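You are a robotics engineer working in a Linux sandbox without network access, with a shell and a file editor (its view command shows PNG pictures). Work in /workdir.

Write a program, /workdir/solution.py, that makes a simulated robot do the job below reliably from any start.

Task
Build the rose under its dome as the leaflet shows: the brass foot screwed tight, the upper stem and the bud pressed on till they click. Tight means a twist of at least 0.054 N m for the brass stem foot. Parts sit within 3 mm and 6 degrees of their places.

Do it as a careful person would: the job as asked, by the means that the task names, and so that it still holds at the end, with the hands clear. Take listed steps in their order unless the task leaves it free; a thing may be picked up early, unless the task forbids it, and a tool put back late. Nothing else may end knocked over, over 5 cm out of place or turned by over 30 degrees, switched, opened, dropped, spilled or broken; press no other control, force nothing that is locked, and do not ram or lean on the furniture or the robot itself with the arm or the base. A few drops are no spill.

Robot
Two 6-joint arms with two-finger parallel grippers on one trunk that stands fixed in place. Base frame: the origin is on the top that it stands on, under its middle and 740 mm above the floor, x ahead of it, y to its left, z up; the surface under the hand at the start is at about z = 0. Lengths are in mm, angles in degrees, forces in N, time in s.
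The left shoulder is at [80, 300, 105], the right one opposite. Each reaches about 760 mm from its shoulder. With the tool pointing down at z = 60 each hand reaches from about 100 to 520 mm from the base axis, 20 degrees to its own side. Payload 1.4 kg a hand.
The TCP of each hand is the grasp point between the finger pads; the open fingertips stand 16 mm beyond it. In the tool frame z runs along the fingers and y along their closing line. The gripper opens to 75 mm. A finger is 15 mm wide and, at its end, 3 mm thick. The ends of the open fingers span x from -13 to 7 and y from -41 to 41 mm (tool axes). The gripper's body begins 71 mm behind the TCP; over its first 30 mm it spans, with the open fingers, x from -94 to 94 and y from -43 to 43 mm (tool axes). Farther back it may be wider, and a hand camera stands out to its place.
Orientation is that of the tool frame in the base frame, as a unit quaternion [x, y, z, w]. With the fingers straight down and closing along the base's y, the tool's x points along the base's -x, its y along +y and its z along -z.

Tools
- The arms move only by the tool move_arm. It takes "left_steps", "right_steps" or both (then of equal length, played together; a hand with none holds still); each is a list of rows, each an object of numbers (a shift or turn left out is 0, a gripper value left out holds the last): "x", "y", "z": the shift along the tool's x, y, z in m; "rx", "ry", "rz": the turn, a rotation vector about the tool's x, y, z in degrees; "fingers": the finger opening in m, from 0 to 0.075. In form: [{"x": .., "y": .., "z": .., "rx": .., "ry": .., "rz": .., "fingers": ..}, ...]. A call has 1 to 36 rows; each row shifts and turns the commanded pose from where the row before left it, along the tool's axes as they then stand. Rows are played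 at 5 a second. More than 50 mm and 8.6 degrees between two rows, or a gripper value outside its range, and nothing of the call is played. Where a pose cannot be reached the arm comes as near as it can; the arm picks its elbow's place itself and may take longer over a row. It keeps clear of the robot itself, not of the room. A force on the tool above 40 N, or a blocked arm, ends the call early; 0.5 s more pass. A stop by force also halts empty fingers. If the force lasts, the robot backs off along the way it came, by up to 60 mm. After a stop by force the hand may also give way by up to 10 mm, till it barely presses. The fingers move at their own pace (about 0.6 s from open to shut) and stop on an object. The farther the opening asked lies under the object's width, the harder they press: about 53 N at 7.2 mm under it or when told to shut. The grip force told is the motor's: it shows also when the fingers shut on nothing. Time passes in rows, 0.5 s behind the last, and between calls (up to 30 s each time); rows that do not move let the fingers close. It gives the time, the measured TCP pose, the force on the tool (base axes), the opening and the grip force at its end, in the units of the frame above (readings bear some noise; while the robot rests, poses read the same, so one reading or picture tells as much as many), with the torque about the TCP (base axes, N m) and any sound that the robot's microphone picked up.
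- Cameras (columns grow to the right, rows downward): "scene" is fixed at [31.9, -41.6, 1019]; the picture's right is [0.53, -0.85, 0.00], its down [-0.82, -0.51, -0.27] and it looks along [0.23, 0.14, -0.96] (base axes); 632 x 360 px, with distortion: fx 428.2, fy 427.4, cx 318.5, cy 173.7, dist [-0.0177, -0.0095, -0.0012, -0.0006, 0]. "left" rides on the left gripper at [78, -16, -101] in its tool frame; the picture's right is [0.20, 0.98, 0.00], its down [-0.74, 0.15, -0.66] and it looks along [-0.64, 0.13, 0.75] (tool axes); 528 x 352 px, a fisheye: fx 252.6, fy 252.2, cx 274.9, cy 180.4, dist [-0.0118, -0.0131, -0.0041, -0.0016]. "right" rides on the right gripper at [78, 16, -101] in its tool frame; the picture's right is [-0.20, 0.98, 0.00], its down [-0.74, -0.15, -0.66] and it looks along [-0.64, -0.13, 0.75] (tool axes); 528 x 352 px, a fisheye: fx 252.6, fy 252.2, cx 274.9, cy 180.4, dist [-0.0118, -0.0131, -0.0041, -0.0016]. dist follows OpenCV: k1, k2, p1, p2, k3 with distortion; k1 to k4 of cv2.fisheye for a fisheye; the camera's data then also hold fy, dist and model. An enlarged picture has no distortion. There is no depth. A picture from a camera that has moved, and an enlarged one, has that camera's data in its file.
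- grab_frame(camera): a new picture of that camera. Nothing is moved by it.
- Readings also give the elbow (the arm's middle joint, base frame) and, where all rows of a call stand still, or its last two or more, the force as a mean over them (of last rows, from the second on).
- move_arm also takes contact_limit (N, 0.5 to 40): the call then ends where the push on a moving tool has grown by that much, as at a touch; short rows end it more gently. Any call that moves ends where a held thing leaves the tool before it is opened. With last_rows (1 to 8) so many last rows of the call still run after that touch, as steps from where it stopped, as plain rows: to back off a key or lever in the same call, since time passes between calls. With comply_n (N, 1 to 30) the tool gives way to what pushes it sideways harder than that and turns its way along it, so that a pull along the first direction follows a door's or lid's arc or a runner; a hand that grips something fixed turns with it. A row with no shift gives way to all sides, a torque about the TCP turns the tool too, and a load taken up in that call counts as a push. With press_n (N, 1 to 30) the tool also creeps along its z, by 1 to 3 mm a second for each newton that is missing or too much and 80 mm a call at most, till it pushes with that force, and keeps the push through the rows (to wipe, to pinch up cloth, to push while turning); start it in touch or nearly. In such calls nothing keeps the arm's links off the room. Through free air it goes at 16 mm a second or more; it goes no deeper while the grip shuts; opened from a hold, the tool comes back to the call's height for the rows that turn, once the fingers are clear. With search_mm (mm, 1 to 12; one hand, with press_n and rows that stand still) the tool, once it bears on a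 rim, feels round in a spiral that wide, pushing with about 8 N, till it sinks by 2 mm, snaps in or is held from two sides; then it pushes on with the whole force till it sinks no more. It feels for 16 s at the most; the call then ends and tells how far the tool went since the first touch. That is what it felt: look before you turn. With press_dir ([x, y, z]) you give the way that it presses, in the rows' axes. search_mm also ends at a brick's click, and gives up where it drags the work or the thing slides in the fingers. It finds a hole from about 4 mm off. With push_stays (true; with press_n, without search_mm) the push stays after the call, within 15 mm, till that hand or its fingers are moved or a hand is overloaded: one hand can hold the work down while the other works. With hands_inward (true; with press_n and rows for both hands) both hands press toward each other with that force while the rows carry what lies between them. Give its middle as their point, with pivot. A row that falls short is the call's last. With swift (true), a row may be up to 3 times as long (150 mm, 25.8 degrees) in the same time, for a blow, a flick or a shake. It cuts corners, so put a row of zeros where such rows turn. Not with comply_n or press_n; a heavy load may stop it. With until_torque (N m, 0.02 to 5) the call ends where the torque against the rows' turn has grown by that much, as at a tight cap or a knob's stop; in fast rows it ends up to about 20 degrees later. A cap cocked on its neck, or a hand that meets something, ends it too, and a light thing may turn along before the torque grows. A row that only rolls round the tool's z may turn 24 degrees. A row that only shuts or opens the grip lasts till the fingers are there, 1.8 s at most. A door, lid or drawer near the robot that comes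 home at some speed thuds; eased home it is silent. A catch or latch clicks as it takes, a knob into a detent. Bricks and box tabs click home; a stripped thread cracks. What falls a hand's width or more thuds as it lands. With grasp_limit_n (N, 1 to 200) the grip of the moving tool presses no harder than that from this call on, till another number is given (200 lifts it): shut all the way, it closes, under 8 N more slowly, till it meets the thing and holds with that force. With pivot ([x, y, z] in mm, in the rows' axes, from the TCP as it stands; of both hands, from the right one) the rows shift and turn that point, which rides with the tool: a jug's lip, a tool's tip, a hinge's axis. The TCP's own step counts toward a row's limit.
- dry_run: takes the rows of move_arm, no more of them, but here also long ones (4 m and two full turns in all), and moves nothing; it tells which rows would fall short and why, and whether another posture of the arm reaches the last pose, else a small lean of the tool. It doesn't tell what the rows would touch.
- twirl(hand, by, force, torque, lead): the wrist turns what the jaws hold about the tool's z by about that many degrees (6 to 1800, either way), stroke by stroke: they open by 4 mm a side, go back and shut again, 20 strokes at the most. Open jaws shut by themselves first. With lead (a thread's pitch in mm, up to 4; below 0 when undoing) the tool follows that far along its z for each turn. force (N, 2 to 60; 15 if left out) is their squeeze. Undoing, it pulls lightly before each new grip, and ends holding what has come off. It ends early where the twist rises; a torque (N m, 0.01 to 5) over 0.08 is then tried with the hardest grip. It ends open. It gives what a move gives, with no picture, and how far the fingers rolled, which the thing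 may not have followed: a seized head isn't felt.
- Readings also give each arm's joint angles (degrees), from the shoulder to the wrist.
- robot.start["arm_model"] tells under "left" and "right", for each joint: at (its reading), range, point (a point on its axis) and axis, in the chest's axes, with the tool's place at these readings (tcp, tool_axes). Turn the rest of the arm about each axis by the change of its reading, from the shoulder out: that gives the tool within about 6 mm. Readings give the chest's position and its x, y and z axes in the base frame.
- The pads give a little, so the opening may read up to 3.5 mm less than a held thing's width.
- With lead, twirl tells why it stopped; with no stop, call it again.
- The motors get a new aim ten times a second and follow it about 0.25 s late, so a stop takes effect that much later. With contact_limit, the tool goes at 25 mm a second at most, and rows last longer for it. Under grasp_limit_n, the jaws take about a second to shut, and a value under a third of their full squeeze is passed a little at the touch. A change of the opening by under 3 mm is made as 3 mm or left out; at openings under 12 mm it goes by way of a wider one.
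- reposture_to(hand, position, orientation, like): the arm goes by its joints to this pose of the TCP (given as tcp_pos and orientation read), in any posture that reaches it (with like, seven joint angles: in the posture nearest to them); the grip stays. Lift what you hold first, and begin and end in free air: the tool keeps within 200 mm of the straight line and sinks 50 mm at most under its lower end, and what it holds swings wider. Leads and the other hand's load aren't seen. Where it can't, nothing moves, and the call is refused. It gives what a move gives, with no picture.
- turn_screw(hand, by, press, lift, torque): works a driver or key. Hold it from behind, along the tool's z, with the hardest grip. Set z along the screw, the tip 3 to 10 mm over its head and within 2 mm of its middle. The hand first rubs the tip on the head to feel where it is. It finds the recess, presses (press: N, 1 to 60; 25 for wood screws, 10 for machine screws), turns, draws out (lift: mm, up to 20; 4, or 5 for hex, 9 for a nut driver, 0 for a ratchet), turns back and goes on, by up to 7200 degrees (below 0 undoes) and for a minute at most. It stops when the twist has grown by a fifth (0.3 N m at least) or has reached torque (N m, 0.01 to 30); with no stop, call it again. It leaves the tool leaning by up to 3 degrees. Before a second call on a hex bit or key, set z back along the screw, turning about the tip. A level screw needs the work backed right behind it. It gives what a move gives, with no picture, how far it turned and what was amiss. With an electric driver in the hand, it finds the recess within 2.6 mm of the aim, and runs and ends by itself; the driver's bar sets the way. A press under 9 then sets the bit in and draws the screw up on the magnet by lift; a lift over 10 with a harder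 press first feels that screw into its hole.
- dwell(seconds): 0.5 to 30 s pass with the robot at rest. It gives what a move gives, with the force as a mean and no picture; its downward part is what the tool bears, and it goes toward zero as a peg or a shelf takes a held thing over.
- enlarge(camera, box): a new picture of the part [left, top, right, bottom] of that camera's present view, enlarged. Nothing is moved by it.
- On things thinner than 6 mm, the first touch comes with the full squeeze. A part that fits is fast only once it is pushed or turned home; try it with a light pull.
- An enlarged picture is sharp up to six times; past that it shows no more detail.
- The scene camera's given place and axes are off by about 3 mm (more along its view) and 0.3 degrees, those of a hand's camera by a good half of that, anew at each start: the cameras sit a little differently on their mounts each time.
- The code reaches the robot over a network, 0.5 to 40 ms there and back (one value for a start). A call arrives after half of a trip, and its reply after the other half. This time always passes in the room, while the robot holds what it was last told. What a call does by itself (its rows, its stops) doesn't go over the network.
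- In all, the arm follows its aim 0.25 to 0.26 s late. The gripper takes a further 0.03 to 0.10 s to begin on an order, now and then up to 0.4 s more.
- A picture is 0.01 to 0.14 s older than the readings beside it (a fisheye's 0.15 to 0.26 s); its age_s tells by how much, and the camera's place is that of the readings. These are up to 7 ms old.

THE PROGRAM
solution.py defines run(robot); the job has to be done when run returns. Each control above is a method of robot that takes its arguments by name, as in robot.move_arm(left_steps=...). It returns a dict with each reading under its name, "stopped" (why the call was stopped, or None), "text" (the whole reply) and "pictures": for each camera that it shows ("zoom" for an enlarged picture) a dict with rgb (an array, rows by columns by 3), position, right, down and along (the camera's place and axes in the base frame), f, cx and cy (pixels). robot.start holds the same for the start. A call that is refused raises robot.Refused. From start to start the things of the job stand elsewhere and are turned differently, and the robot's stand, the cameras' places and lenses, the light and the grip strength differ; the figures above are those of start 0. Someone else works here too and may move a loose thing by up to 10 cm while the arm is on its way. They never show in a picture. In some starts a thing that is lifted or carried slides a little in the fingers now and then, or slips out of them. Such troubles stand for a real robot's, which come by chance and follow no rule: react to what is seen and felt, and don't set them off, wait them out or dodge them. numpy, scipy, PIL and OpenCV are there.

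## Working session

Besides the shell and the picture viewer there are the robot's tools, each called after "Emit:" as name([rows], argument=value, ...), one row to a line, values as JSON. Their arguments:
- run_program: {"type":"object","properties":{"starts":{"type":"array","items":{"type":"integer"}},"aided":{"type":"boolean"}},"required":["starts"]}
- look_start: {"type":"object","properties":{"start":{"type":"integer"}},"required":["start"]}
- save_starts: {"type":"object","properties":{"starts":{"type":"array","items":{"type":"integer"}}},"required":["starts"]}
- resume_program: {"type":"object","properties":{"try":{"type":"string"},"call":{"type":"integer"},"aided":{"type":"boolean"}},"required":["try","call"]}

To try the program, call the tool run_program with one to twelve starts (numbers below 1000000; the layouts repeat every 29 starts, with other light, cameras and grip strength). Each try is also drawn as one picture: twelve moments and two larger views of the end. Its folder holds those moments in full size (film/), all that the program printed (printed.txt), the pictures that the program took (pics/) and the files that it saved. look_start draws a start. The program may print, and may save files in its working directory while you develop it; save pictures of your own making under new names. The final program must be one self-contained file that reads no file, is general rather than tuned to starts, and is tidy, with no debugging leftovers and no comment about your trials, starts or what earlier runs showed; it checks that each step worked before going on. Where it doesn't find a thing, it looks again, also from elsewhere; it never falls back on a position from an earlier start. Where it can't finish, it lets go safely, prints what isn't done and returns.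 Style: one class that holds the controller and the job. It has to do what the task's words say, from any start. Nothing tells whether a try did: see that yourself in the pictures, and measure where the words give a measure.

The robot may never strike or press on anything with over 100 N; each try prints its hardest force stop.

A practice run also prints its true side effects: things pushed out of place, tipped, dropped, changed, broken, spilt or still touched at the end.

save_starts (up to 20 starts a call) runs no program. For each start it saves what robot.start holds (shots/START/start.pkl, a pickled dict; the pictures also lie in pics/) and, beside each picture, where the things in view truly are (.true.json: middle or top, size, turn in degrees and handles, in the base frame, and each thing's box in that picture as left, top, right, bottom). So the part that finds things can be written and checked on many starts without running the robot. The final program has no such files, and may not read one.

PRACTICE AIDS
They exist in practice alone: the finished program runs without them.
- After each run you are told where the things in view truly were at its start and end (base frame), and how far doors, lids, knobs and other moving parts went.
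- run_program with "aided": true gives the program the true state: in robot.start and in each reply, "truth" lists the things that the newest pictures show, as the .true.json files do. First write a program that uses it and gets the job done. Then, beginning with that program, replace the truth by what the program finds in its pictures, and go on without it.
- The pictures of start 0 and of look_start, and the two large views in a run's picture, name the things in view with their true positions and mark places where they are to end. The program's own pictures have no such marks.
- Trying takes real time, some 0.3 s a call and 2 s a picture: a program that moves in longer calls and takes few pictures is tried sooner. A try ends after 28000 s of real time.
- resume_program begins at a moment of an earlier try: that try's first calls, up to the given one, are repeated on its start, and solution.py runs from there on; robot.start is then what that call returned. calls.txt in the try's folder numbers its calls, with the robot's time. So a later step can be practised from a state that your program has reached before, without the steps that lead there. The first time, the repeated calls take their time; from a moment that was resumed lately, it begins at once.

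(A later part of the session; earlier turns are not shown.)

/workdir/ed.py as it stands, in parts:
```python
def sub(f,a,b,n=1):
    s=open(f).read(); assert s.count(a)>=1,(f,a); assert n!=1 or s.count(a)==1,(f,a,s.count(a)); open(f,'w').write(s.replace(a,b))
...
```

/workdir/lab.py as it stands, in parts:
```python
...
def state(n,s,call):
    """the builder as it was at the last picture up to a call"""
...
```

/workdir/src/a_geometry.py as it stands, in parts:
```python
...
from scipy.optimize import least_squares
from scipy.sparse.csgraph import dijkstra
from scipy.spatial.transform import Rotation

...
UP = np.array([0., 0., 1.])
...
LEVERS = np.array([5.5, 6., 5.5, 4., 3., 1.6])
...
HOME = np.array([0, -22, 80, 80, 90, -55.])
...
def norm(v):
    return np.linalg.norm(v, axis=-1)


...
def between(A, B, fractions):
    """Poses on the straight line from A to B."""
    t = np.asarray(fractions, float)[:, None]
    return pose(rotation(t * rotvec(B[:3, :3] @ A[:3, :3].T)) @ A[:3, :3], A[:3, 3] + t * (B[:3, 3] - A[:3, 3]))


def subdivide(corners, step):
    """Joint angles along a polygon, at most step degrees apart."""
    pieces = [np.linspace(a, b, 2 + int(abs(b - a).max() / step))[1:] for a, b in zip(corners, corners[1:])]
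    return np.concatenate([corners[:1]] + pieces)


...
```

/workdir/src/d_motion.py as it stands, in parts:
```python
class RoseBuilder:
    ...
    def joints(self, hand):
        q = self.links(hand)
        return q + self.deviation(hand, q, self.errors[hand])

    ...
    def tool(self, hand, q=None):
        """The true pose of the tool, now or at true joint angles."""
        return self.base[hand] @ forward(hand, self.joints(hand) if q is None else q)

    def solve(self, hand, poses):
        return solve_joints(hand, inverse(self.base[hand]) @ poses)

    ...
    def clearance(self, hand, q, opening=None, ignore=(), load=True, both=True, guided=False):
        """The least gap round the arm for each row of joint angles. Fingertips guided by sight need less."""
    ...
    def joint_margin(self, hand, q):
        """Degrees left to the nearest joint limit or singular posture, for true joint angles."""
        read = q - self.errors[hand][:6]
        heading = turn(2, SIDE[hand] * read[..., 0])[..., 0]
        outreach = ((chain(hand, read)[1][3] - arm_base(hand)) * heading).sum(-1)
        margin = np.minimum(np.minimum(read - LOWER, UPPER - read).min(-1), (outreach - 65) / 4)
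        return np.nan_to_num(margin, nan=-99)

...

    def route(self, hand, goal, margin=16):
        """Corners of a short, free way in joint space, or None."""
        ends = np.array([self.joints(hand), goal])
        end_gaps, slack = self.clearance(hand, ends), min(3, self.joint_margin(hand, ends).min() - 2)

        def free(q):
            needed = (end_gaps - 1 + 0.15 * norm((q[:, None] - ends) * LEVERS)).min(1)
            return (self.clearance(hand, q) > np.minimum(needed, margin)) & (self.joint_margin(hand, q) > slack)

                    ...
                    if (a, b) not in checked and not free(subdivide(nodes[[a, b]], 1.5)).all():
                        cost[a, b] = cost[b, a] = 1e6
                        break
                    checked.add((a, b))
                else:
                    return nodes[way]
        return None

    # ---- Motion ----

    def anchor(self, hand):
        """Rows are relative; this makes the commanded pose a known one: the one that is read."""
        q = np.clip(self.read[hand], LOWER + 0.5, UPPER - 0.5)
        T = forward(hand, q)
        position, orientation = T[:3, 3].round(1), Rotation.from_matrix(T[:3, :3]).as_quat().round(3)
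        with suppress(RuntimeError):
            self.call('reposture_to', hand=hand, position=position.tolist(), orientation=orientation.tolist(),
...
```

```bash
cd /workdir; cat src/h_handle.py; cat dev.py
```

```text
    # ---- Taking and placing ----

    def pick(self, hand, name, grip, grasp, standoffs=(STANDOFF, 10)):
        """Closes in on a part by sight and grips it; grasp is the tool's pose in the part's frame."""
        self.grip(hand, grip.opening)
        self.go_to(hand, backed(self.things[name] @ grasp, standoffs[0]))
        for standoff, reach in zip(standoffs, (10, 4, 3)):
            if standoff < standoffs[0]:
                self.slide(hand, backed(self.things[name] @ grasp, standoff), 5)
            self.measure(hand, name, reach, covariance(reach, reach / 2 if self.held[OTHER[hand]] else 1.5, 2, 4))
        self.settle(hand, backed(self.things[name] @ grasp, 5), weights=(1.2, 1.2, 0.8, 0.5, 0.5, 0.15))
        self.close_on(hand, name, grip, self.things[name] @ grasp)

    def close_on(self, hand, name, grip, tool):
        """Goes the last bit to a tool pose and grips the part there."""
        self.settle(hand, tool, weights=(1.2, 1.2, 1.2, 0.5, 0.5, 0.15), tries=4, learn=False)
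        width = self.grip(hand, 0, grip.force)
        self.note('gripped', name, hand, width, 'miss', self.tool(hand)[:3, 3] - tool[:3, 3])  # dev
        if not -4.5 < width - grip.width < 7:
            self.grip(hand, grip.opening)
            raise RuntimeError('the fingers missed the %s' % PARTS[name].title)
        T = self.things.pop(name)
        rest, axis = np.eye(4), T[:3, :3] @ [0, 0, PARTS[name].middle]
        if tilt_of(T) > 45 and not self.held[OTHER[hand]]:
            lowest = (PARTS[name].patches @ T[2, :3]).min()
            rest = pose(T[:3, :3], [-axis[0], -axis[1], -lowest])
        self.held[hand] = SimpleNamespace(name=name, pose=inverse(self.tool(hand)) @ T, grip=grip, rest=rest, worn=0)

    def lift(self, plan):
        """Takes a part up."""
        hand = plan.hand
        self.note('lift', plan.name, hand, 'tilt', plan.tilt, 'score', plan.score, 'direct', plan.direct)  # dev
        self.lookout(OTHER[hand])
        self.pick(hand, plan.name, plan.grip, plan.grasp)
        self.slide(hand, shifted(self.tool(hand), LIFT * UP), 5)
        self.measure_load(hand, hand)

    def open_up(self, hand):
        """Lets the load go where it is."""
        load = self.held[hand]
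        if not self.held[OTHER[hand]]:
            self.things[load.name] = self.tool(hand) @ load.pose
        self.held[hand] = None
        self.relax(hand)
        self.grip(hand, load.grip.release, 8)

    def let_go(self, hand):
        self.open_up(hand)
        self.slide(hand, backed(self.tool(hand), 8), 2, learn=False)
        self.slide(hand, backed(self.tool(hand), STANDOFF - 8), 5)

    def hand_over(self, giver):
        """Passes a part that is held by its lower end to the other hand, which takes its top."""
        taker, load = OTHER[giver], self.held[giver]
        load.worn += 1
        self.lookout(taker)
        giving, grasp = self.plan_meeting(giver)
        self.go_to(giver, giving)
        self.measure_load(giver, giver)
        self.things[load.name] = self.tool(giver) @ load.pose
        self.pick(taker, load.name, PARTS[load.name].above, grasp, (70, STANDOFF, 10))
        self.let_go(giver)
        self.measure_load(taker, taker)

    def tool_for(self, hand, T, spun):
        """The tool pose that puts the load at T, turned about its axis as near as can be to the tool pose spun."""
        grasp = self.held[hand].pose
        R = spun[:3, :3] @ grasp[:3, :3]
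        return pose(swing(R[:, 2], T[:3, 2]) @ R, T[:3, 3]) @ inverse(grasp)

    def seat(self, name, above=0.):
        return self.things['plinth'] @ pose(None, [0, 0, PARTS[name].seat + above])

    def offset(self, hand, target):
        """Where the load is, counted from a target pose."""
        return (self.tool(hand) @ self.held[hand].pose - target)[:3, 3]

    def lower(self, hand, target, spun, stop, patience):
        """Lowers the load in small steps, and feels round where it catches; gives the height that is left."""
        height, stuck = self.offset(hand, target)[2], 0
        for _ in range(30):
            if height < stop or stuck >= (patience if height > stop + 2 else min(patience, 3)):
                break
            aside = (stuck > 1) * min(0.3 * stuck, 1.2) * turn(2, 137.5 * stuck)[:, 0]
            goal = self.tool_for(hand, shifted(target, max(height - 2.5, stop - 1) * UP + aside), spun)
            q = self.trim(hand, goal, self.held[hand].pose[:3, 3], (2, 2, 1.2, 0.7, 0.7, 0.1))[1]
            self.follow(hand, np.linspace(self.joints(hand), q, 4)[1:], learn=False, push=min(stuck, 2))
            last, height = height, self.offset(hand, target)[2]
            self.note('  down', stuck, self.offset(hand, target), 'ft', self.readings[hand + '_ft_force'])  # dev
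            stuck = 0 if last - height > 0.7 else stuck + 1
        return height

    def park(self, hand):
        """Puts the load down on a free spot of the board, upright if it is held by its top."""
        load = self.held[hand]
        self.lookout(OTHER[hand])
        target = self.plan_parking(hand)
        spun = target @ inverse(load.pose)
        self.go_to(hand, shifted(spun, 25 * UP))
        if load.worn < 5:
            self.measure_load(hand, hand)
        goal = self.tool_for(hand, target, spun)
        self.slide(hand, shifted(goal, 8 * UP), 4)
        self.settle(hand, shifted(goal, 5 * UP), load.pose[:3, 3], (0.4, 0.4, 0.5, 0.7, 0.7, 0.1))
        target[:2, 3] += self.offset(hand, target)[:2]
        self.lower(hand, target, spun, -4, 2)
        self.let_go(hand)
        R = self.things[load.name][:3, :3]
        self.things[load.name] = pose(swing(R[:, 2], target[:3, 2]) @ R, target[:3, 3])
        self.parked.add(load.name)
        self.measure(hand, load.name, 6, covariance(4, 1.5, 1, 5))

    def align(self, hand, eye, spun, above, tolerance):
        """Brings the load over its seat by sight."""
        load = self.held[hand]
        weights, point = np.array([1, 1, 0.27, 0.4, 0.4, 0.07]) / tolerance, load.pose[:3, 3]
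        for _ in range(4):
            self.measure_plinth(eye, [self.measure_load(hand, eye, 0.5)])
            goal, point = self.tool_for(hand, self.seat(load.name, above), spun), load.pose[:3, 3]
            self.note('offset', load.name, self.offset(hand, self.seat(load.name)), tilt_of(self.tool(hand) @ load.pose))  # dev
            if self.trim(hand, goal, point, weights)[0] < 1:
                return
            if norm(goal[:3, 3] - self.tool(hand)[:3, 3]) > 14:
                self.slide(hand, goal, 4)
            self.settle(hand, goal, point, 1.35 * weights)

    def press(self, hand):
        """Pushes the load down with a growing force; tells whether it clicked."""
        self.relax(hand)
        q, unloaded, clicks, force = self.joints(hand), self.aim[hand] - self.biased[hand], self.clicks, 4
        with suppress(RuntimeError):
            while force < 38 and self.clicks == clicks:
                self.play(hand, [unloaded + self.bias(hand, q, force + more) for more in (1, 2, 3, 4, 4, 4)])
                force += 4
                self.note('  press', force, self.readings[hand + '_ft_force'], self.clicks - clicks)  # dev
            self.play(hand, [unloaded + self.bias(hand, q, less) for less in np.linspace(force, 0, 8)])
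        return self.clicks > clicks

    def mount_load(self, hand, spun):
        """Carries the load over its seat, lowers it, presses it home if it has to click, and lets go."""
        load = self.held[hand]
        name, shape = load.name, PARTS[load.name]
        eye = OTHER[hand] if name == 'dome' else hand
        load.worn += 1
        over = self.tool_for(hand, self.seat(name, shape.entry + 16), spun)
        if norm(self.offset(hand, self.seat(name))[:2]) < 15:
            self.slide(hand, shifted(self.tool(hand), (over - self.tool(hand))[2, 3] * UP), 4, learn=False)
        else:
            self.lookout(OTHER[hand])
        self.go_to(hand, over)
        if name == 'dome':
            self.look_at(eye, apply(self.seat(name), 110 * UP), (260, 330), (10, 40))
            for above in (shape.entry + 4, 100, 50):
                self.align(hand, eye, spun, above, 2.5)
        self.align(hand, eye, spun, *((14, 1.1) if name == 'dome' else (shape.entry + 5, 0.67)))
        clicks = self.clicks
        height = self.lower(hand, self.seat(name), spun, shape.stop, 3 if name == 'dome' else 9)
        self.note('lowered', name, height)  # dev
        if height > shape.stop + 2:
            raise RuntimeError('the %s does not go down to its seat' % shape.title)
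        if name in CLICKING:
            if self.clicks == clicks and not self.press(hand):
                raise RuntimeError('the %s did not click' % shape.title)
            self.built.append(name)
        if self.held[hand]:
            self.let_go(hand)
        if name in self.built:
            return self.set_plinth(self.things['plinth'])
        self.check_seat(eye, name)

    def seat_offset(self, eye, name):
        """Looks at a part on the plinth; gives its pose counted from its seat."""
        self.measure_plinth(eye)
        T = inverse(self.seat(name)) @ self.things.get(name, self.seat(name))
        self.things[name] = self.seat(name, np.clip(T[2, 3], 0, 4)) @ pose(swing(T[:3, 2], UP) @ T[:3, :3])
        self.measure(eye, name, 6, covariance(1.2, 4, 2.5, 8))
        return inverse(self.seat(name)) @ self.things[name]

    def check_seat(self, eye, name):
        """Counts a part as built once it is seen on its seat; in doubt it looks again from elsewhere."""
        shape = PARTS[name]
        for again in (False, True, True):
            self.find('plinth')
            if again:
                self.lookout(OTHER[eye])
                self.look_at(eye, self.seat(name, shape.middle)[:3, 3], np.array([150, 220]) + 1.2 * shape.middle,
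                             (15, 45), [self.joints(eye)])
            with suppress(RuntimeError):
                T = self.seat_offset(eye, name)
                self.note('seated', name, T[:3, 3], tilt_of(T))  # dev
                if norm(T[:2, 3]) < 3 and T[2, 3] < (7 if name == 'foot' else 2.8) and tilt_of(T) < 7:
                    return self.count_built(name)
        raise RuntimeError('the %s does not sit right' % shape.title)

    def count_built(self, name):
        self.built.append(name)
        self.set_plinth(self.things['plinth'])

    # ---- Screwing ----

    def swing_round(self, hand, tilt, start, end, height, sink=0., **options):
        """Turns the tool about the foot's axis from one spin to another."""
        t = np.linspace(0, 1, 3 + int(abs(end - start) / 6.5))[1:]
        grasps = grasp_pose(PARTS['foot'].grip, tilt, start + (end - start) * t)
        path = self.solve(hand, self.seat('foot') @ pose(None, (height - sink * t)[:, None] * UP) @ grasps)
        if self.joint_margin(hand, path).min() < -1:
            raise RuntimeError('out of reach for the %s arm' % hand)
        self.follow(hand, path, **options)

    def spin_of(self, hand, near):
        """How the tool is turned about the foot's axis."""
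        across = (inverse(self.seat('foot')) @ self.tool(hand))[:3, 1]
        return near + (heading_of(across) + 90 - near) % 360 - 180

    def stroke(self, hand, tilt, start, end, height, idle):
        """Turns the gripped foot clockwise. Where the twist rises it nips the foot up; tells whether that held.

        idle gathers the twist that is read while the foot runs free. The push keeps the plinth from turning."""
        try:
            self.swing_round(hand, tilt, start, end, height, 0.5, learn=False, push=5, until_torque=0.06)
            idle.append(self.readings[hand + '_moment'][2])
            return False
        except RuntimeError as stop:
            if 'torque' not in str(stop):
                raise
        spin = self.spin_of(hand, (start + end) / 2)
        for spin in np.arange(spin, max(end, spin - 45), -3):
            self.swing_round(hand, tilt, spin, spin - 3, height, learn=False, push=10)
            self.note('  nip', spin, self.readings[hand + '_moment'][2], np.median(idle), self.opening(hand))  # dev
            if self.readings[hand + '_moment'][2] > np.median(idle) + NIP:
                return True
        return False

    def screw(self):
        """Turns the foot home stroke by stroke, till it is felt to be tight and seen to be down."""
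        hand, tilt, low, high = self.plan_screwing()
        self.note('screwing', hand, tilt, low, high)  # dev
        grip, idle, tight = PARTS['foot'].grip, [0.07], False
        grasp = grasp_pose(grip, tilt, high)
        self.lookout(OTHER[hand])
        self.grip(hand, grip.opening)
        self.go_to(hand, backed(self.seat('foot') @ grasp, STANDOFF))
        for stroke in range(30):
            height = self.seat_height(hand)
            self.note('stroke', stroke, 'height', height, 'tight', tight, idle[-1])  # dev
            if tight and height < 1.8:
                self.tight = True
                return self.slide(hand, backed(self.tool(hand), STANDOFF), 4)
            if stroke:
                self.swing_round(hand, tilt, self.spin_of(hand, (low + high) / 2), high, height)
            else:
                self.slide(hand, backed(self.seat('foot', height) @ grasp, 5), 4)
            self.measure_plinth(hand)
            self.things['foot'] = self.seat('foot', height)
            try:
                self.close_on(hand, 'foot', grip, self.things['foot'] @ grasp)
                tight = self.stroke(hand, tilt, high, low, height, idle)
            finally:
                self.set_plinth(self.things['plinth'])
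                if self.held[hand]:
                    self.open_up(hand)
        raise RuntimeError('the foot did not come tight')

    def seat_height(self, hand):
        """How far the foot stands above its seat."""
        self.built.remove('foot')
        try:
            return self.seat_offset(hand, 'foot')[2, 3]
        finally:
            self.built.append('foot')


# ======== development only ========
import pickle, time, sys, traceback, os
np.set_printoptions(precision=2, suppress=True, linewidth=220)
NAMES = {'round plinth':'plinth','moss ring':'moss','brass stem foot':'foot','leaf trio':'leaf','upper stem':'stem','petal cup':'cup','inner bud':'bud','clear dome':'dome'}
LOG = open('dev.log','w'); COUNT=[0,0]; CALLS=[]
def note(self,*a,level=1):
    s='%3d %5.0f '%(COUNT[0],self.readings.get('clock',0))+' '.join('%.2f'%x if isinstance(x,(float,np.floating)) else str(x) for x in a)
    LOG.write((' ' if level>1 else '')+s+'\n'); LOG.flush()
    if level<1: print(s[:110])
def show(self,view,items=(),label=''):
    im=np.clip(view.image**2*np.where(view.free>0.99,1,.6)[...,None],0,255); im=np.clip(im*min(3,150/np.percentile(im,70)),0,255).astype(np.uint8).copy()
    for shape,T in items:
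        try: _,uv,_,rim=outline(view,shape,T,3)
        except Exception: continue
        for (u,v),r in zip(uv,rim):
            if abs(u)<1e4 and abs(v)<1e4: cv2.circle(im,(int(round(u)),int(round(v))),0,(0,255,255) if r else (255,0,255),-1)
    cv2.putText(im,label,(4,im.shape[0]-8),0,.55,(255,255,0),1); COUNT[1]+=1
    cv2.imwrite('v%04d_%03d_%s.jpg'%(COUNT[0],COUNT[1],label.split(' ')[0]),im[...,::-1],[1,88])
def report(self,what,name,view,fit,T):
    U=T if fit is None else fit.pose
    self.show(view,[(PARTS[name],U)],'%s-%s %s'%(what.split(' ')[0],name,'none' if fit is None else '%.2f %.2f'%(fit.quality,getattr(fit,'likeness',0))))
    self.note(what,name,view.hand,*(['NONE',T[:3,3]] if fit is None else ['q',fit.quality,'like',float(getattr(fit,'likeness',0)),'shown',float(fit.shown),U[:3,3],'tilt',float(tilt_of(U)),'shift',U[:3,3]-T[:3,3],'turn',float(angle_between(U[:3,2],T[:3,2]))]))
RoseBuilder.note=note; RoseBuilder.show=show; RoseBuilder.report=report
_call=RoseBuilder.call
def call(self,tool,**k):
    COUNT[0]+=1; r=_call(self,tool,**k)
    if 'truth' in r or 'truth' in self.readings:
        self.truth={**getattr(self,'truth',{}),**{NAMES.get(t['name'],t['name']):t for t in r.get('truth',[])}}
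    extra=[l for l in r['text'].split('\n') if l and l.split(':')[0] not in self.readings and not l.startswith(('clock','chest','truth','left joints','right joints')) and 'times; it has' not in l]
    if extra and tool not in('grab_frame','enlarge'): self.note('TEXT',tool,' | '.join(extra)[:400])
    return r
RoseBuilder.call=call
_take=RoseBuilder.take
def take(self,*a,**k):
    v=_take(self,*a,**k); v.call=COUNT[0]; v.tool=self.tool(v.hand); v.opening=self.opening(v.hand)
    pickle.dump(dict({a:b for a,b in vars(v).items() if a not in('image','free','edges','paints')},things=dict(self.things),held=dict(self.held),built=list(self.built),board=self.board,truth=getattr(self,'truth',None),errors=self.errors[v.hand]),open('view%04d.pk'%COUNT[0],'wb'))
    return v
RoseBuilder.take=take
def checkpoint(self,name):
    st={a:([] if a=='glances' else b) for a,b in vars(self).items() if a!='robot'}; pickle.dump((COUNT[0],st),open('cp_%s.pk'%name,'wb')); self.note('checkpoint',name,COUNT[0])
RoseBuilder.checkpoint=checkpoint
def restore(robot,path):
    n,st=pickle.load(open(path,'rb')); pm,pv=RoseBuilder.picture_mount,RoseBuilder.__dict__['picture_view']
    RoseBuilder.picture_mount=RoseBuilder.picture_view=lambda *a:None
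    b=RoseBuilder(SimpleNamespace(start={**st['readings'],'pictures':dict(left=0,right=0)})); RoseBuilder.picture_mount,RoseBuilder.picture_view=pm,pv
    vars(b).update(st); b.robot=robot; COUNT[0]=n; return b
def true_things(self):
    out={}
    for n,t in self.truth.items():
        c=np.array(t['centre'],float)
        if n in PARTS: out[n]=pose(None,[c[0],c[1],round(t['foot_top_z'][0]/9)*9.]) if t['tilt']<45 else None
        if n=='rose dome board': self.board=pose(turn(2,t['yaw']+90),[c[0],c[1],0])
        if n=='rose dome leaflet': self.leaflet=leaflet_pose(pose(turn(2,t['yaw']+90),[c[0]-96,c[1],0]))
    return out
RoseBuilder.true_things=true_things
MOVES=[]
_follow=RoseBuilder.follow
def follow(self,hand,path,*a,**k):
    dirs=self.lead(hand,path)[1]; q0=self.links(hand); r=_follow(self,hand,path,*a,**k)
    J=jacobian(hand,self.read[hand]); tq=J[:3].T@np.array(self.readings[hand+'_ft_force'])*.057296+J[3:].T@np.array(self.readings[hand+'_moment'])
    MOVES.append(dict(hand=hand,call=COUNT[0],goal=self.as_read(hand,np.array(path[-1])),q0=q0,links=self.links(hand),read=self.read[hand],aim=self.aim[hand],dirs=dirs,tq=tq,n=len(path),bias=self.biased[hand],drag=self.drag[hand],kw=k,held=self.held[hand] and self.held[hand].name))
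    return r
RoseBuilder.follow=follow
def tr(b,*ns): return ' '.join('%s %s z%s yaw %s tilt %s;'%(n,b.truth[n]['centre'],b.truth[n]['foot_top_z'],b.truth[n]['yaw'],b.truth[n]['tilt']) for n in ns)
def fresh(b):
    n=RoseBuilder.picture_mount,RoseBuilder.__dict__['picture_view']; RoseBuilder.picture_mount=RoseBuilder.picture_view=lambda *a:None
    c=RoseBuilder(SimpleNamespace(start={**b.readings,'pictures':dict(left=0,right=0)})); RoseBuilder.picture_mount,RoseBuilder.picture_view=n
    b.drag,b.doubt=c.drag,c.doubt
    for h in HANDS: b.anchor(h)
def warm(b,h,n=8):
    for k in range(n): b.follow(h,np.linspace(b.joints(h),b.joints(h)+(-1)**k*np.array([1,-1,-1,1,1,1.]),3)[1:])
    print(b.drag[h].T)
```

```bash
cd /workdir; cat ed.py tmp/r1.py tmp/plans.py; cat lab.py | head -120; cat lg.sh; ls runs | tail -20; nproc
```

```text
def sub(f,a,b,n=1):
    s=open(f).read(); assert s.count(a)>=1,(f,a); assert n!=1 or s.count(a)==1,(f,a,s.count(a)); open(f,'w').write(s.replace(a,b))
A,B,C,D,E,F,G,H,I=['/workdir/src/'+x for x in ('a_geometry.py','b_parts.py','c_vision.py','d_motion.py','e_look.py','f_find.py','g_plan.py','h_handle.py','i_job.py')]
exec(open('/workdir/lab.py').read())
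b=state(43,29,241); h='right'
print(b.joints(h),b.joints('left'),b.clearance(h,b.joints(h)[None]),b.joint_margin(h,b.joints(h)))
for k in range(6):
    giving,grasp=b.plan_meeting(h); q=b.solve(h,giving); t=time.time(); w=b.route(h,q)
    print(q,b.clearance(h,q[None]),b.joint_margin(h,q),None if w is None else len(w),time.time()-t)
print(b.clearance(h,b.joints(h)+np.array([[0,-a,c,0,0,0] for a, c in ((2,0),(5, 0), (12, 0), (12, -8), (24, 0), (24, 12), (35, 8))])))
print({n:T[:3,3] for n,T in b.things.items()})
b=state(43,29,403)
hand,tilt,low,high=b.plan_screwing(); q=b.solve(hand,backed(b.seat('foot')@grasp_pose(PARTS['foot'].grip,tilt,high),STANDOFF))
print(b.joints(h),q,b.clearance(h,np.array([b.joints(h),q])),b.joint_margin(h,q))
for k in range(6):
    t=time.time(); w=b.route(h,q); print(None if w is None else len(w),time.time()-t)
exec(open('/workdir/lab.py').read())
import time
msgs=[]
RoseBuilder.note=lambda self,*a,level=1: msgs.append(a)
def lift(b,p):
    h,n=p.hand,p.name; T=b.things.pop(n); rest=np.eye(4); axis=T[:3,:3]@[0,0,PARTS[n].middle]
    if tilt_of(T)>45: rest=pose(T[:3,:3],[-axis[0],-axis[1],-(PARTS[n].patches@T[2,:3]).min()])
    b.held[h]=SimpleNamespace(name=n,pose=inverse(p.grasp),grip=p.grip,rest=rest,worn=0); out.append('| %s:%s t%d %.0f%s'%(n,h[0],p.tilt,p.score,'' if p.direct else '*'))
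def hand_over(b,h):
    n=b.held[h].name; b.held[h].worn+=1; M,G=b.plan_meeting(h); m=msgs[-1]; out.append('meet(%d,%d,%d) t%d a%d n%d s%.0f'%(*m[2],m[4],m[6],m[8],m[9][0]))
    b.held[h]=None; b.held[OTHER[h]]=SimpleNamespace(name=n,pose=inverse(G),grip=PARTS[n].above,rest=np.eye(4),worn=0)
def park(b,h):
    n=b.held[h].name; b.things[n]=b.plan_parking(h); b.held[h]=None; b.parked.add(n); out.append('park(%d,%d)'%tuple(b.things[n][:2,3]))
def mount_load(b,h,spun):
    b.built.append(b.held[h].name); b.held[h]=None; b.set_plinth(b.things['plinth'])
RoseBuilder.lift,RoseBuilder.hand_over,RoseBuilder.park,RoseBuilder.mount_load=lift,hand_over,park,mount_load
def plan_all(b):
    global out; out=[]
    for n in ORDER:
        if n not in b.things: b.built.append(n); b.set_plinth(b.things['plinth']); continue
        try:
            for it in range(14):
                b.advance(n)
                if n in b.built: break
            else: out.append('LOOP'); break
            if n=='foot': h,tilt,lo,hi=b.plan_screwing(); out.append('screw %s t%d %d'%(h[0],tilt,hi-lo))
        except RuntimeError as e: out.append('FAIL %s'%e); break
    return ' '.join(out)
if __name__=='__main__':
  for s in map(int,sys.argv[1:]):
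    t0=time.time(); r=plan_all(mock(s)); print(s,'%.0fs'%(time.time()-t0),r,flush=True)
# offline helpers: the program's source plus loaders for saved views
import sys,os,json,glob,builtins
sys.path.insert(0,'/workdir'); import build
_src=build.source().replace("open('dev.log','w')","open('/workdir/tmp/dev.log','w')"); exec(compile(_src,'solution','exec'))
from PIL import Image
def rundir(n,s=None): return sorted(glob.glob('/workdir/runs/%03d_start%s'%(n,'*' if s is None else s)))[0]
def views(d,kind=None,calls=None):
    out=[]; pics=[(f,json.load(open(f))) for f in sorted(glob.glob(d+'/pics/*.json')) if 'true' not in f and not os.path.basename(f).startswith('000')]
    for f in sorted(glob.glob(d+'/view*.pk')):
        v=pickle.load(open(f,'rb'))
        while pics:
            pf,c=pics.pop(0)
            if abs(c['f']-v['f'])<1e-6 and abs(c['cx']-v['centre'][0])<1e-6: break
        if kind and (v['dist'] is None)!=(kind=='zoom') or calls is not None and v['call'] not in calls: continue
        c['rgb']=np.array(Image.open(pf.replace('.json','.png')).convert('RGB')); w=RoseBuilder.picture_view(c,v['pose']); vars(w).update(v); w.rgb=c['rgb']; w.file=pf
        mask_fingers(w,w.tool,w.opening); out.append(w)
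    return out
def overlay(view,items=(),sc=1,gain=True):
    im=view.image**2 if not hasattr(view,'rgb') else view.rgb.astype(float); im=np.clip(im*(min(3,150/np.percentile(im,70)) if gain else 1),0,255).astype(np.uint8); im=cv2.resize(im,None,fx=sc,fy=sc,interpolation=cv2.INTER_CUBIC)
    for shape,T in items:
        _,uv,_,rim=outline(view,shape,T,3/sc**.5)
        for (u,v),r in zip((uv+.5)*sc-.5,rim):
            if abs(u)<1e4 and abs(v)<1e4: cv2.circle(im,(int(round(u)),int(round(v))),0,(0,255,255) if r else (255,0,255),-1)
    return im
def tile(ims,cols,w,out='/workdir/tmp/m1.png',labels=None):
    ims=[cv2.resize(i,(w,int(w*i.shape[0]/i.shape[1])),interpolation=cv2.INTER_AREA) for i in ims]; ims=[np.dstack([i]*3) if i.ndim==2 else i for i in ims]; H=max(i.shape[0] for i in ims); M=np.zeros((H*-(-len(ims)//cols),w*cols,3),np.uint8)
    for k,i in enumerate(ims):
        i=i.astype(np.uint8).copy()
        if labels: cv2.putText(i,str(labels[k]),(3,14),0,.5,(255,255,0),1)
        M[k//cols*H:k//cols*H+i.shape[0],k%cols*w:(k%cols+1)*w]=i
    Image.fromarray(M).save(out)
def tagged(n,name):
    d=rundir(n); tags=pickle.load(open(d+'/tags.pk','rb')); return [v for v in views(d,'zoom') if tags.get(v.call)==name]
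def triangulate(vs,px):
    A=np.zeros((3,3));b=np.zeros(3)
    for v,p in zip(vs,px):
        if p is None: continue
        d=v.pose[:3,:3]@unit(np.r_[(np.array(p)-v.centre)/v.f,1]); P=np.eye(3)-np.outer(d,d); A+=P; b+=P@v.pose[:3,3]
    return np.linalg.solve(A,b)
def rectify(v,T,R,h0,h1,sc=10,top=None,step=5):
    e=apply(inverse(T),v.pose[:3,3]); side=unit(np.cross([0,0,1],e))
    r,h=np.meshgrid(np.arange(-R,R,1/sc),np.arange(h1,h0,-1/sc))
    P=r[...,None]*side+h[...,None]*UP if top is None else np.dstack([r,h,0*r+top])
    im=sample(overlay(v),project(v,P@T[:3,:3].T+T[:3,3])).copy(); g=im.copy()
    for x in range(-int(R)//step*step,int(R)+1,step): cv2.line(g,(int((x+R)*sc),0),(int((x+R)*sc),9999),(255,255,255),1); cv2.putText(im,str(x),(int((x+R)*sc),30),0,.4,(255,255,0),1)
    for y in range(int(h0)//step*step,int(h1)+1,step): cv2.line(g,(0,int((h1-y)*sc)),(9999,int((h1-y)*sc)),(255,255,255),1); cv2.putText(im,str(y),(0,int((h1-y)*sc)),0,.4,(255,255,0),1)
    return cv2.addWeighted(im,.75,g,.25,0)
def joint(vs,Ts,mk,par,free,widths=(4,3,2,1.5,1,1,.8),spread=None):
    """per-view poses (prior: the given ones) + shape parameters"""
    par=dict(par); Ts=list(Ts); P=[T.copy() for T in Ts]; n=len(vs); p0=dict(par)
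    for w in widths:
        sh=solid(mk(par)); H=np.zeros((6*n+len(free),)*2); g=np.zeros(len(H)); qs=[]
        for i,v in enumerate(vs):
            T=Ts[i]; mid=apply(T,[0,0,sh.middle]); pts,px,ac,rim=outline(v,sh,T,2); s=visible(v,px); pts,px,ac=pts[s],px[s],ac[s]
            sl=np.stack([((project(v,pts+.01*e)-px)*ac).sum(1)/.01 for e in np.eye(3)],1); J=np.zeros((len(px),len(H))); J[:,6*i:6*i+6]=np.c_[sl,np.radians(np.cross(pts-mid,sl))]
            loc=apply(inverse(T),pts); rh=np.c_[np.hypot(loc[:,0],loc[:,1]),loc[:,2]]; pr=sh.profile; d=np.diff(pr,axis=0)
            t=np.clip(((rh[:,None]-pr[:-1])*d).sum(-1)/((d*d).sum(-1)+1e-9),0,1); k=norm(pr[:-1]+t[...,None]*d-rh[:,None]).argmin(1); t=t[np.arange(len(k)),k][:,None]
            for j,f in enumerate(free):
                dp=(np.array(mk({**par,f:par[f]+.01}),float)-pr)/.01; m=dp[k]*(1-t)+dp[k+1]*t
                J[:,6*n+j]=((np.c_[unit(loc[:,:2])*m[:,:1],m[:,1]]@T[:3,:3].T)*sl).sum(1)
            off,st=edges_near(v.image,px,ac,int(2.5*w+2)); m=st*np.exp(-.5*(off/w)**2); tot=m.sum(1); wt=tot/(tot+.15)*np.minimum(tot,1)/(1.5*max(w,1))**2
            H+=J.T@(J*wt[:,None]); g+=J.T@(wt*(m*off).sum(1)/(tot+1e-9)); F=inverse(covariance(1,1,.5) if spread is None else spread); qs.append(m.max(1).mean())
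            H[6*i:6*i+6,6*i:6*i+6]+=F*4; g[6*i:6*i+6]+=4*F@np.r_[apply(P[i],[0,0,sh.middle])-mid,rotvec(P[i][:3,:3]@T[:3,:3].T)]
        for j,f in enumerate(free): H[6*n+j,6*n+j]+=1; g[6*n+j]+=p0[f]-par[f]
        x=np.linalg.solve(H,g); c=np.array([0,0,sh.middle])
        for i in range(n):
            R=rotation(x[6*i+3:6*i+6])@Ts[i][:3,:3]; Ts[i]=pose(R,apply(Ts[i],c)+x[6*i:6*i+3]-R@c)
        for j,f in enumerate(free): par[f]+=x[6*n+j]
        M=axis_pose(np.mean([T[:3,2] for T in Ts],0),np.mean([T[:3,3] for T in Ts],0)); P=[pose(swing(T[:3,2],M[:3,2])@T[:3,:3],M[:3,3]) for T in Ts]
    print('q',np.array(qs),' '.join('%s=%.2f'%(f,par[f]) for f in free)); print('mean',M[:3,3],M[:3,2],'scatter',np.std([T[:3,3] for T in Ts],0))
    return Ts,par

S39=(29,31,32,33,35,36,37,39,40,41,42,43)
def tagged39(s,name):
    d=rundir(39,s); tags=pickle.load(open(d+'/tags.pk','rb')); return [v for v in views(d,'zoom',[c for c,t in tags.items() if t==name])]
def load39(s,far=False):
    """builder with the new calibration + all views re-posed"""
    d=rundir(39,s); f=d+'/cp_cal.pk'; b=restore(None,f if os.path.exists(f) and not far else d+'/cp_far.pk'); tags=pickle.load(open(d+'/tags.pk','rb'))
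    r=pickle.load(open('/workdir/shots/%d/start.pkl'%(s-29),'rb')); keep=b.readings; b.readings=r; b.first={h:b.joint_readings(h) for h in HANDS}; b.readings=keep
    for g in pickle.load(open('/workdir/tmp/G.pk','rb')):
        if g[0]==s: b.mount[g[1]]=g[2]
    b.calibrate(); vs=views(d)
    for v in vs:
        v.tag=tags.get(v.call); v.pose=b.camera(v.hand,v.links,b.errors[v.hand]); v.tool=b.tool(v.hand,v.links+b.deviation(v.hand,v.links,b.errors[v.hand]))
        v.free[:]=0; v.free[3:-3,3:-3]=1; mask_fingers(v,v.tool,v.opening)
    b.glances=[v for v in vs if v.dist is not None]; b.truth0=b.glances[-1].truth
    return b,vs
def get39(s):
    st,vs=pickle.load(open('/workdir/tmp/s%d.pk'%s,'rb')); b=RoseBuilder.__new__(RoseBuilder); vars(b).update(st)
    for v in vs: v.image=cv2.GaussianBlur(np.sqrt(v.rgb.astype(np.float32)),(0,0),.8); v.free=v.free.astype(np.float32); v.paints=None
    return b,vs
def truth_of(s):
    t={}
    for f in glob.glob('/workdir/shots/%d/pics/*.true.json'%s):
        d=json.load(open(f))
        for x in (d if isinstance(d,list) else d.get('things',d.get('truth',[]))): t[NAMES.get(x['name'],x['name'])]=x
    return t
def mock(s):
    """builder on a saved start, things from the truth, arms at HOME"""
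    b=RoseBuilder(SimpleNamespace(start=pickle.load(open('/workdir/shots/%d/start.pkl'%s,'rb')))); b.truth=truth_of(s); b.true_things(); b.ceiling=0
    for n,t in b.truth.items():
        if n in PARTS:
            c=np.array(t['centre'],float); R=turn(2,t['yaw'])@turn(1,t['tilt']); b.things[n]=pose(R,c-R@[0,0,PARTS[n].middle])
    for h in HANDS: b.read[h]=HOME.copy(); b.readings[h+'_grip_width']=30
    return b
def state(n,s,call):
    """the builder as it was at the last picture up to a call"""
    d=rundir(n,s); cps=sorted((pickle.load(open(f,'rb'))[0],f) for f in glob.glob(d+'/cp_*.pk'))
    b=restore(None,([f for c,f in cps if c<=call] or [cps[0][1]])[-1])
    for f in sorted(glob.glob(d+'/view*.pk')):
        if int(f[-7:-3])<=call:
            v=pickle.load(open(f,'rb')); h=v['hand']; b.read[h]=v['links']; b.aim[h]=v['links']; b.readings[h+'_grip_width']=v['opening']
            b.things,b.held,b.built=v['things'],v['held'],v['built']
    return b
#!/bin/bash
# lg.sh run [from to] : main events
f=$(ls -d /workdir/runs/$1)/dev.log
if [ -z "$2" ]; then grep -E "checkpoint|TROUBLE|STOP|lift|parking|meeting|screwing|seated|lowered|heard|tight True|END|gripped (moss|leaf|stem|cup|bud|dome)" $f | cut -c1-${W:-130}
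else awk -v a=$2 -v b=$3 '$1>=a && $1<=b' $f | grep -v -E "${X:-watch}" | cut -c1-${W:-170}; fi
038_start34
039_start29
039_start31
039_start32
039_start33
039_start35
039_start36
039_start37
039_start39
039_start40
039_start41
039_start42
039_start43
040_start38
041_start38
042_start38
043_start29
043_start33
043_start36
043_start41
2
```

```bash
cd /workdir; cp -r src tmp/src_c8; cat > tmp/e1.py <<'EOF'
exec(open('/workdir/ed.py').read())
s=open(D).read()
a=s.index("    def route(self, hand, goal, margin=16):"); b=s.index("    # ---- Motion ----")
new='''    def waypoints(self, hand, ends, scatter):
        """Joint angles round the two straight ways between two postures, of the joints and of the tool."""
        fractions = self.random.uniform(-0.3, 1.3, 60).clip(0, 1)
        raised = self.random.uniform(size=60) ** 2
        by_joints = ends[0] + fractions[:, None] * (ends[1] - ends[0]) - raised[:, None] * [0, 35, -8, 0, 0, 0]
        poses = between(*self.tool(hand, ends), fractions)
        poses[:, :3, 3] += 130 * raised[:, None] * UP + self.random.normal(0, 2 * scatter, (60, 3))
        by_tool = self.solve(hand, poses)
        return np.r_[by_joints + self.random.normal(0, scatter, (60, 6)), by_tool[np.isfinite(by_tool).all(1)]]

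    def route(self, hand, goal):
        """Corners of a short, free way in joint space, or None. The wider it seeks, the less room it asks for."""
        ends = np.array([self.joints(hand), goal])
        end_gaps, slack = self.clearance(hand, ends), min(3, self.joint_margin(hand, ends).min() - 2)

        def free(q, margin):
            needed = (end_gaps - 1 + 0.15 * norm((q[:, None] - ends) * LEVERS)).min(1)
            return (self.clearance(hand, q) > np.minimum(needed, margin)) & (self.joint_margin(hand, q) > slack)

        def passable(corners, margin):
            q = subdivide(corners, 1.5)
            return all(free(some, margin).all() for some in (q[3::6], q[::3], q) if len(some))

        if passable(ends, 16):
            return ends
        nodes, checked = ends, {}
        for scatter, margin in ((2, 16), (8, 16), (16, 10), (28, 7)):
            extra = self.waypoints(hand, ends, scatter)
            nodes = np.r_[nodes, extra[free(extra, margin)]]
            length = norm((nodes[:, None] - nodes) * LEVERS)
            cost = 15 + length + length ** 2 / 1500
            for (a, b), good in checked.items():
                cost[a, b] *= 1 if good or margin < 16 else 1e6
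            for _ in range(120):
                left, onward = dijkstra(cost, indices=1, return_predecessors=True)
                way = [0]
                while way[-1] != 1:
                    way.append(onward[way[-1]])
                if left[0] > 1e5:
                    break
                for a, b in zip(way, way[1:]):
                    checked[a, b] = checked[b, a] = checked.get((a, b)) or passable(nodes[[a, b]], margin)
                    if not checked[a, b]:
                        cost[a, b] = cost[b, a] = 1e6
                        break
                else:
                    return nodes[way]
        return None

'''
open(D,'w').write(s[:a]+new+s[b:])
EOF
python tmp/e1.py; python tmp/r1.py
```

```text
[ 66.65  41.53  68.69  75.58 115.4  -95.27] [ -0.21 -21.55  79.34  78.82  89.   -52.93] [14.14] 13.303885346766535
[  4.19   9.91 125.87  63.82  36.03  84.3 ] [35.2] 20.72142872658422 None 3.5836081504821777
[ 18.95   1.21 137.38  40.46  27.78  65.44] [37.09] 12.470973473643813 5 1.3824844360351562
[ -0.12 -20.33 137.31  35.06  29.77  84.77] [61.44] 14.458649438802713 None 3.1482019424438477
[ 15.08  -0.71 146.38  48.9   27.94 103.48] [20.62] 11.633522423747308 5 2.6597177982330322
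[  9.41   7.16 135.84  56.22  24.46  48.53] [35.72] 9.152199126487819 None 2.9755518436431885
[  6.27 -17.93 133.22  42.5   40.26 100.56] [36.49] 17.843797271036067 5 1.1272363662719727
[15.73 17.21 16.58 56.08 54.75 -4.01 59.69]
{'plinth': array([212.33,   7.5 ,   7.37]), 'dome': array([362.45, -35.11,   8.88]), 'cup': array([329.61, 135.09,  18.64]), 'leaf': array([252.45, 358.5 ,   9.46]), 'bud': array([428.12, 237.04,  13.58]), 'stem': array([ 324.83, -153.3 ,   15.81]), 'moss': array([212.41,   7.49,  30.47])}
[60.51 25.01 79.27 76.4  88.93 20.1 ] [  70.34   11.27   98.25   70.87   88.76 -109.67] [10.09 10.1 ] 7.926088457771229
3 2.9659042358398438
4 3.1029767990112305
5 1.0662386417388916
4 3.057889461517334
4 3.2653915882110596
4 1.2948963642120361
```

```bash
cd /workdir; cat > tmp/r2.py <<'EOF'
exec(open('/workdir/lab.py').read())
b=state(43,29,241); h='right'
goal=np.array([4.19,9.91,125.87,63.82,36.03,84.3]); ends=np.array([b.joints(h),goal])
for n in (1,10,30,100,400):
    q=np.linspace(*ends,n); t=time.time()
    for _ in range(10): b.clearance(h,q); b.joint_margin(h,q)
    print(n,(time.time()-t)*100,'ms')
print(b.clearance(h,np.linspace(*ends,20)))
print(b.tool(h,np.linspace(*ends,10))[:,:3,3])
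for sc in (2,8,16,28):
    e=b.waypoints(h,ends,sc); c=b.clearance(h,e); m=b.joint_margin(h,e); print(sc,len(e),(c>16).sum(),((c>16)&(m>3)).sum(), np.sort(e[(c>16)&(m>3),0]).round())
EOF
python tmp/r2.py
```

```text
1 2.1623849868774414 ms
10 4.274415969848633 ms
30 9.91368293762207 ms
100 34.284067153930664 ms
400 129.51350212097168 ms
[ 14.14 -19.16 -35.49 -37.45 -47.6  -37.09 -46.39 -49.59 -51.05 -50.45 -44.77 -38.2  -18.72   4.    23.43  34.62  42.9   49.26  50.05  35.21]
[[ 336.19   50.93   72.23]
 [ 338.68   -4.81   57.22]
 [ 326.34  -51.34   45.19]
 [ 304.68  -84.51   38.4 ]
 [ 280.75 -103.23   38.33]
 [ 261.43 -109.77   45.23]
 [ 251.62 -109.15   57.99]
 [ 253.1  -107.6    74.38]
 [ 264.25 -110.8    91.52]
 [ 280.79 -122.24  106.57]]
2 119 43 39 [ 1.  3.  3.  3.  3.  4.  4.  4.  4.  5.  5.  5.  5.  5.  5.  5.  6.  6.  6.  7.  7.  8.  8.  8. 11. 14. 15. 16. 17. 18. 22. 28. 33. 34. 53. 66. 66. 67. 68.]
8 119 52 43 [-12. -11.  -5.  -1.   0.   1.   1.   2.   3.   3.   4.   4.   5.   5.   5.   5.   6.   7.   7.   8.   8.   8.   9.  10.  12.  17.  17.  21.  22.  23.  27.  28.  31.  33.  51.  53.  60.  65.  68.  70.  74.  75.  78.]
16 117 49 30 [-15. -11.  -8.  -6.  -1.  -0.   2.   4.   6.   7.   8.   9.  10.  17.  17.  21.  26.  28.  28.  34.  35.  44.  46.  47.  47.  49.  55.  68.  71.  76.]
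28 118 44 18 [-34.  -8.  -8.  -6.   3.  12.  19.  21.  24.  38.  43.  61.  68.  69.  72.  75.  79.  92.]
```

```bash
cd /workdir; cat > tmp/e1.py <<'EOF'
exec(open('/workdir/ed.py').read())
s=open(D).read()
a=s.index("    def waypoints(self"); b=s.index("    # ---- Motion ----")
new='''    def waypoints(self, hand, ends, scatter, count=60):
        """Joint angles round and above the two straight ways between two postures: of the joints and of the tool."""
        fractions, raised = self.random.uniform(-0.3, 1.3, count).clip(0, 1), self.random.uniform(size=(count, 1))
        by_joints = ends[0] + fractions[:, None] * (ends[1] - ends[0])
        by_joints += raised * (HOME - by_joints) * [0, 1, 1, 1, 0.5, 0] + self.random.normal(0, scatter, (count, 6))
        poses = between(*self.tool(hand, ends), fractions)
        poses[:, :3, 3] += 130 * raised ** 2 * UP + self.random.normal(0, 2 * scatter, (count, 3))
        by_tool = self.solve(hand, poses)
        return np.r_[by_joints, by_tool[np.isfinite(by_tool).all(1)]]

    def route(self, hand, goal):
        """Corners of a short, free way in joint space, or None. The wider it seeks, the less room it asks for."""
        ends = np.array([self.joints(hand), goal])
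        end_gaps, slack = self.clearance(hand, ends), min(3, self.joint_margin(hand, ends).min() - 2)

        def free(q, margin):
            needed = (end_gaps - 1 + 0.15 * norm((q[:, None] - ends) * LEVERS)).min(1)
            return (self.clearance(hand, q) > np.minimum(needed, margin)) & (self.joint_margin(hand, q) > slack)

        def passable(a, b, margin):
            q = subdivide(np.array([a, b]), 1.5)
            return all(free(some, margin).all() for some in (q[4::9], q[::3], q) if len(some))

        def shortened(way, margin):
            if len(way) < 3:
                return way
            far = next((k for k in range(len(way) - 1, 1, -1) if passable(way[0], way[k], margin)), 1)
            return [way[0], *shortened(way[far:], margin)]

        if passable(*ends, 16):
            return ends
        trees = [[[ends[0]]], [[ends[1]]]]
        for scatter, margin in ((1, 16), (6, 16), (12, 11), (20, 7), (30, 7)):
            nodes = self.waypoints(hand, ends, scatter)
            nodes = nodes[free(nodes, margin)]
            for node in nodes[np.argsort(norm((nodes[:, None] - ends) * LEVERS).sum(1))]:
                links = []
                for tree in trees:
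                    near = sorted(tree, key=lambda way: norm((way[-1] - node) * LEVERS))[:2]
                    way = next((way for way in near if passable(way[-1], node, margin)), None)
                    if way:
                        tree.append([*way, node])
                        links.append(way)
                if len(links) == 2:
                    way = shortened([*links[0], node, *links[1][::-1]], margin)
                    return np.array(shortened(way[::-1], margin)[::-1])
        return None

'''
open(D,'w').write(s[:a]+new+s[b:])
sub(A,"from scipy.sparse.csgraph import dijkstra\n","")
EOF
python tmp/e1.py; sed -i 's/None if w is None else len(w),time/None if w is None else (len(w),int(norm(np.diff(w,axis=0)*LEVERS).sum()),int(norm((w[0]-w[-1])*LEVERS))),time/' tmp/r1.py; python tmp/r1.py
```

```text
[ 66.65  41.53  68.69  75.58 115.4  -95.27] [ -0.21 -21.55  79.34  78.82  89.   -52.93] [14.14] 13.303885346766535
[  4.19   9.91 125.87  63.82  36.03  84.3 ] [35.2] 20.72142872658422 (6, 823, 627) 2.1517744064331055
[  5.65 -10.37 150.47  42.02  33.05  95.75] [34.06] 7.5468844794745 (5, 938, 764) 1.189195156097412
[ -3.15  10.43 123.78  59.14  32.4   58.25] [40.37] 17.09386628810007 (5, 829, 633) 1.639462947845459
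[ -9.02 -11.45 142.91  57.02  37.56  67.4 ] [66.44] 15.109131150796827 (5, 904, 754) 1.7372233867645264
[  2.56  -5.38 127.3   37.91  28.95  74.15] [32.87] 13.641263314660893 (4, 882, 686) 1.4091784954071045
[20.29 36.49 67.74 63.56 43.85 76.83] [18.87] 25.31757642007836 (7, 774, 436) 1.6977119445800781
[15.73 17.21 16.58 56.08 54.75 -4.01 59.69]
{'plinth': array([212.33,   7.5 ,   7.37]), 'dome': array([362.45, -35.11,   8.88]), 'cup': array([329.61, 135.09,  18.64]), 'leaf': array([252.45, 358.5 ,   9.46]), 'bud': array([428.12, 237.04,  13.58]), 'stem': array([ 324.83, -153.3 ,   15.81]), 'moss': array([212.41,   7.49,  30.47])}
[60.51 25.01 79.27 76.4  88.93 20.1 ] [  70.34   11.27   98.25   70.87   88.76 -109.67] [10.09 10.1 ] 7.926088457771229
(5, 348, 253) 0.5613188743591309
(4, 334, 253) 0.3600583076477051
(4, 433, 253) 0.40500521659851074
(5, 354, 253) 0.3916966915130615
(4, 462, 253) 0.7727947235107422
(4, 341, 253) 0.2301492691040039
```

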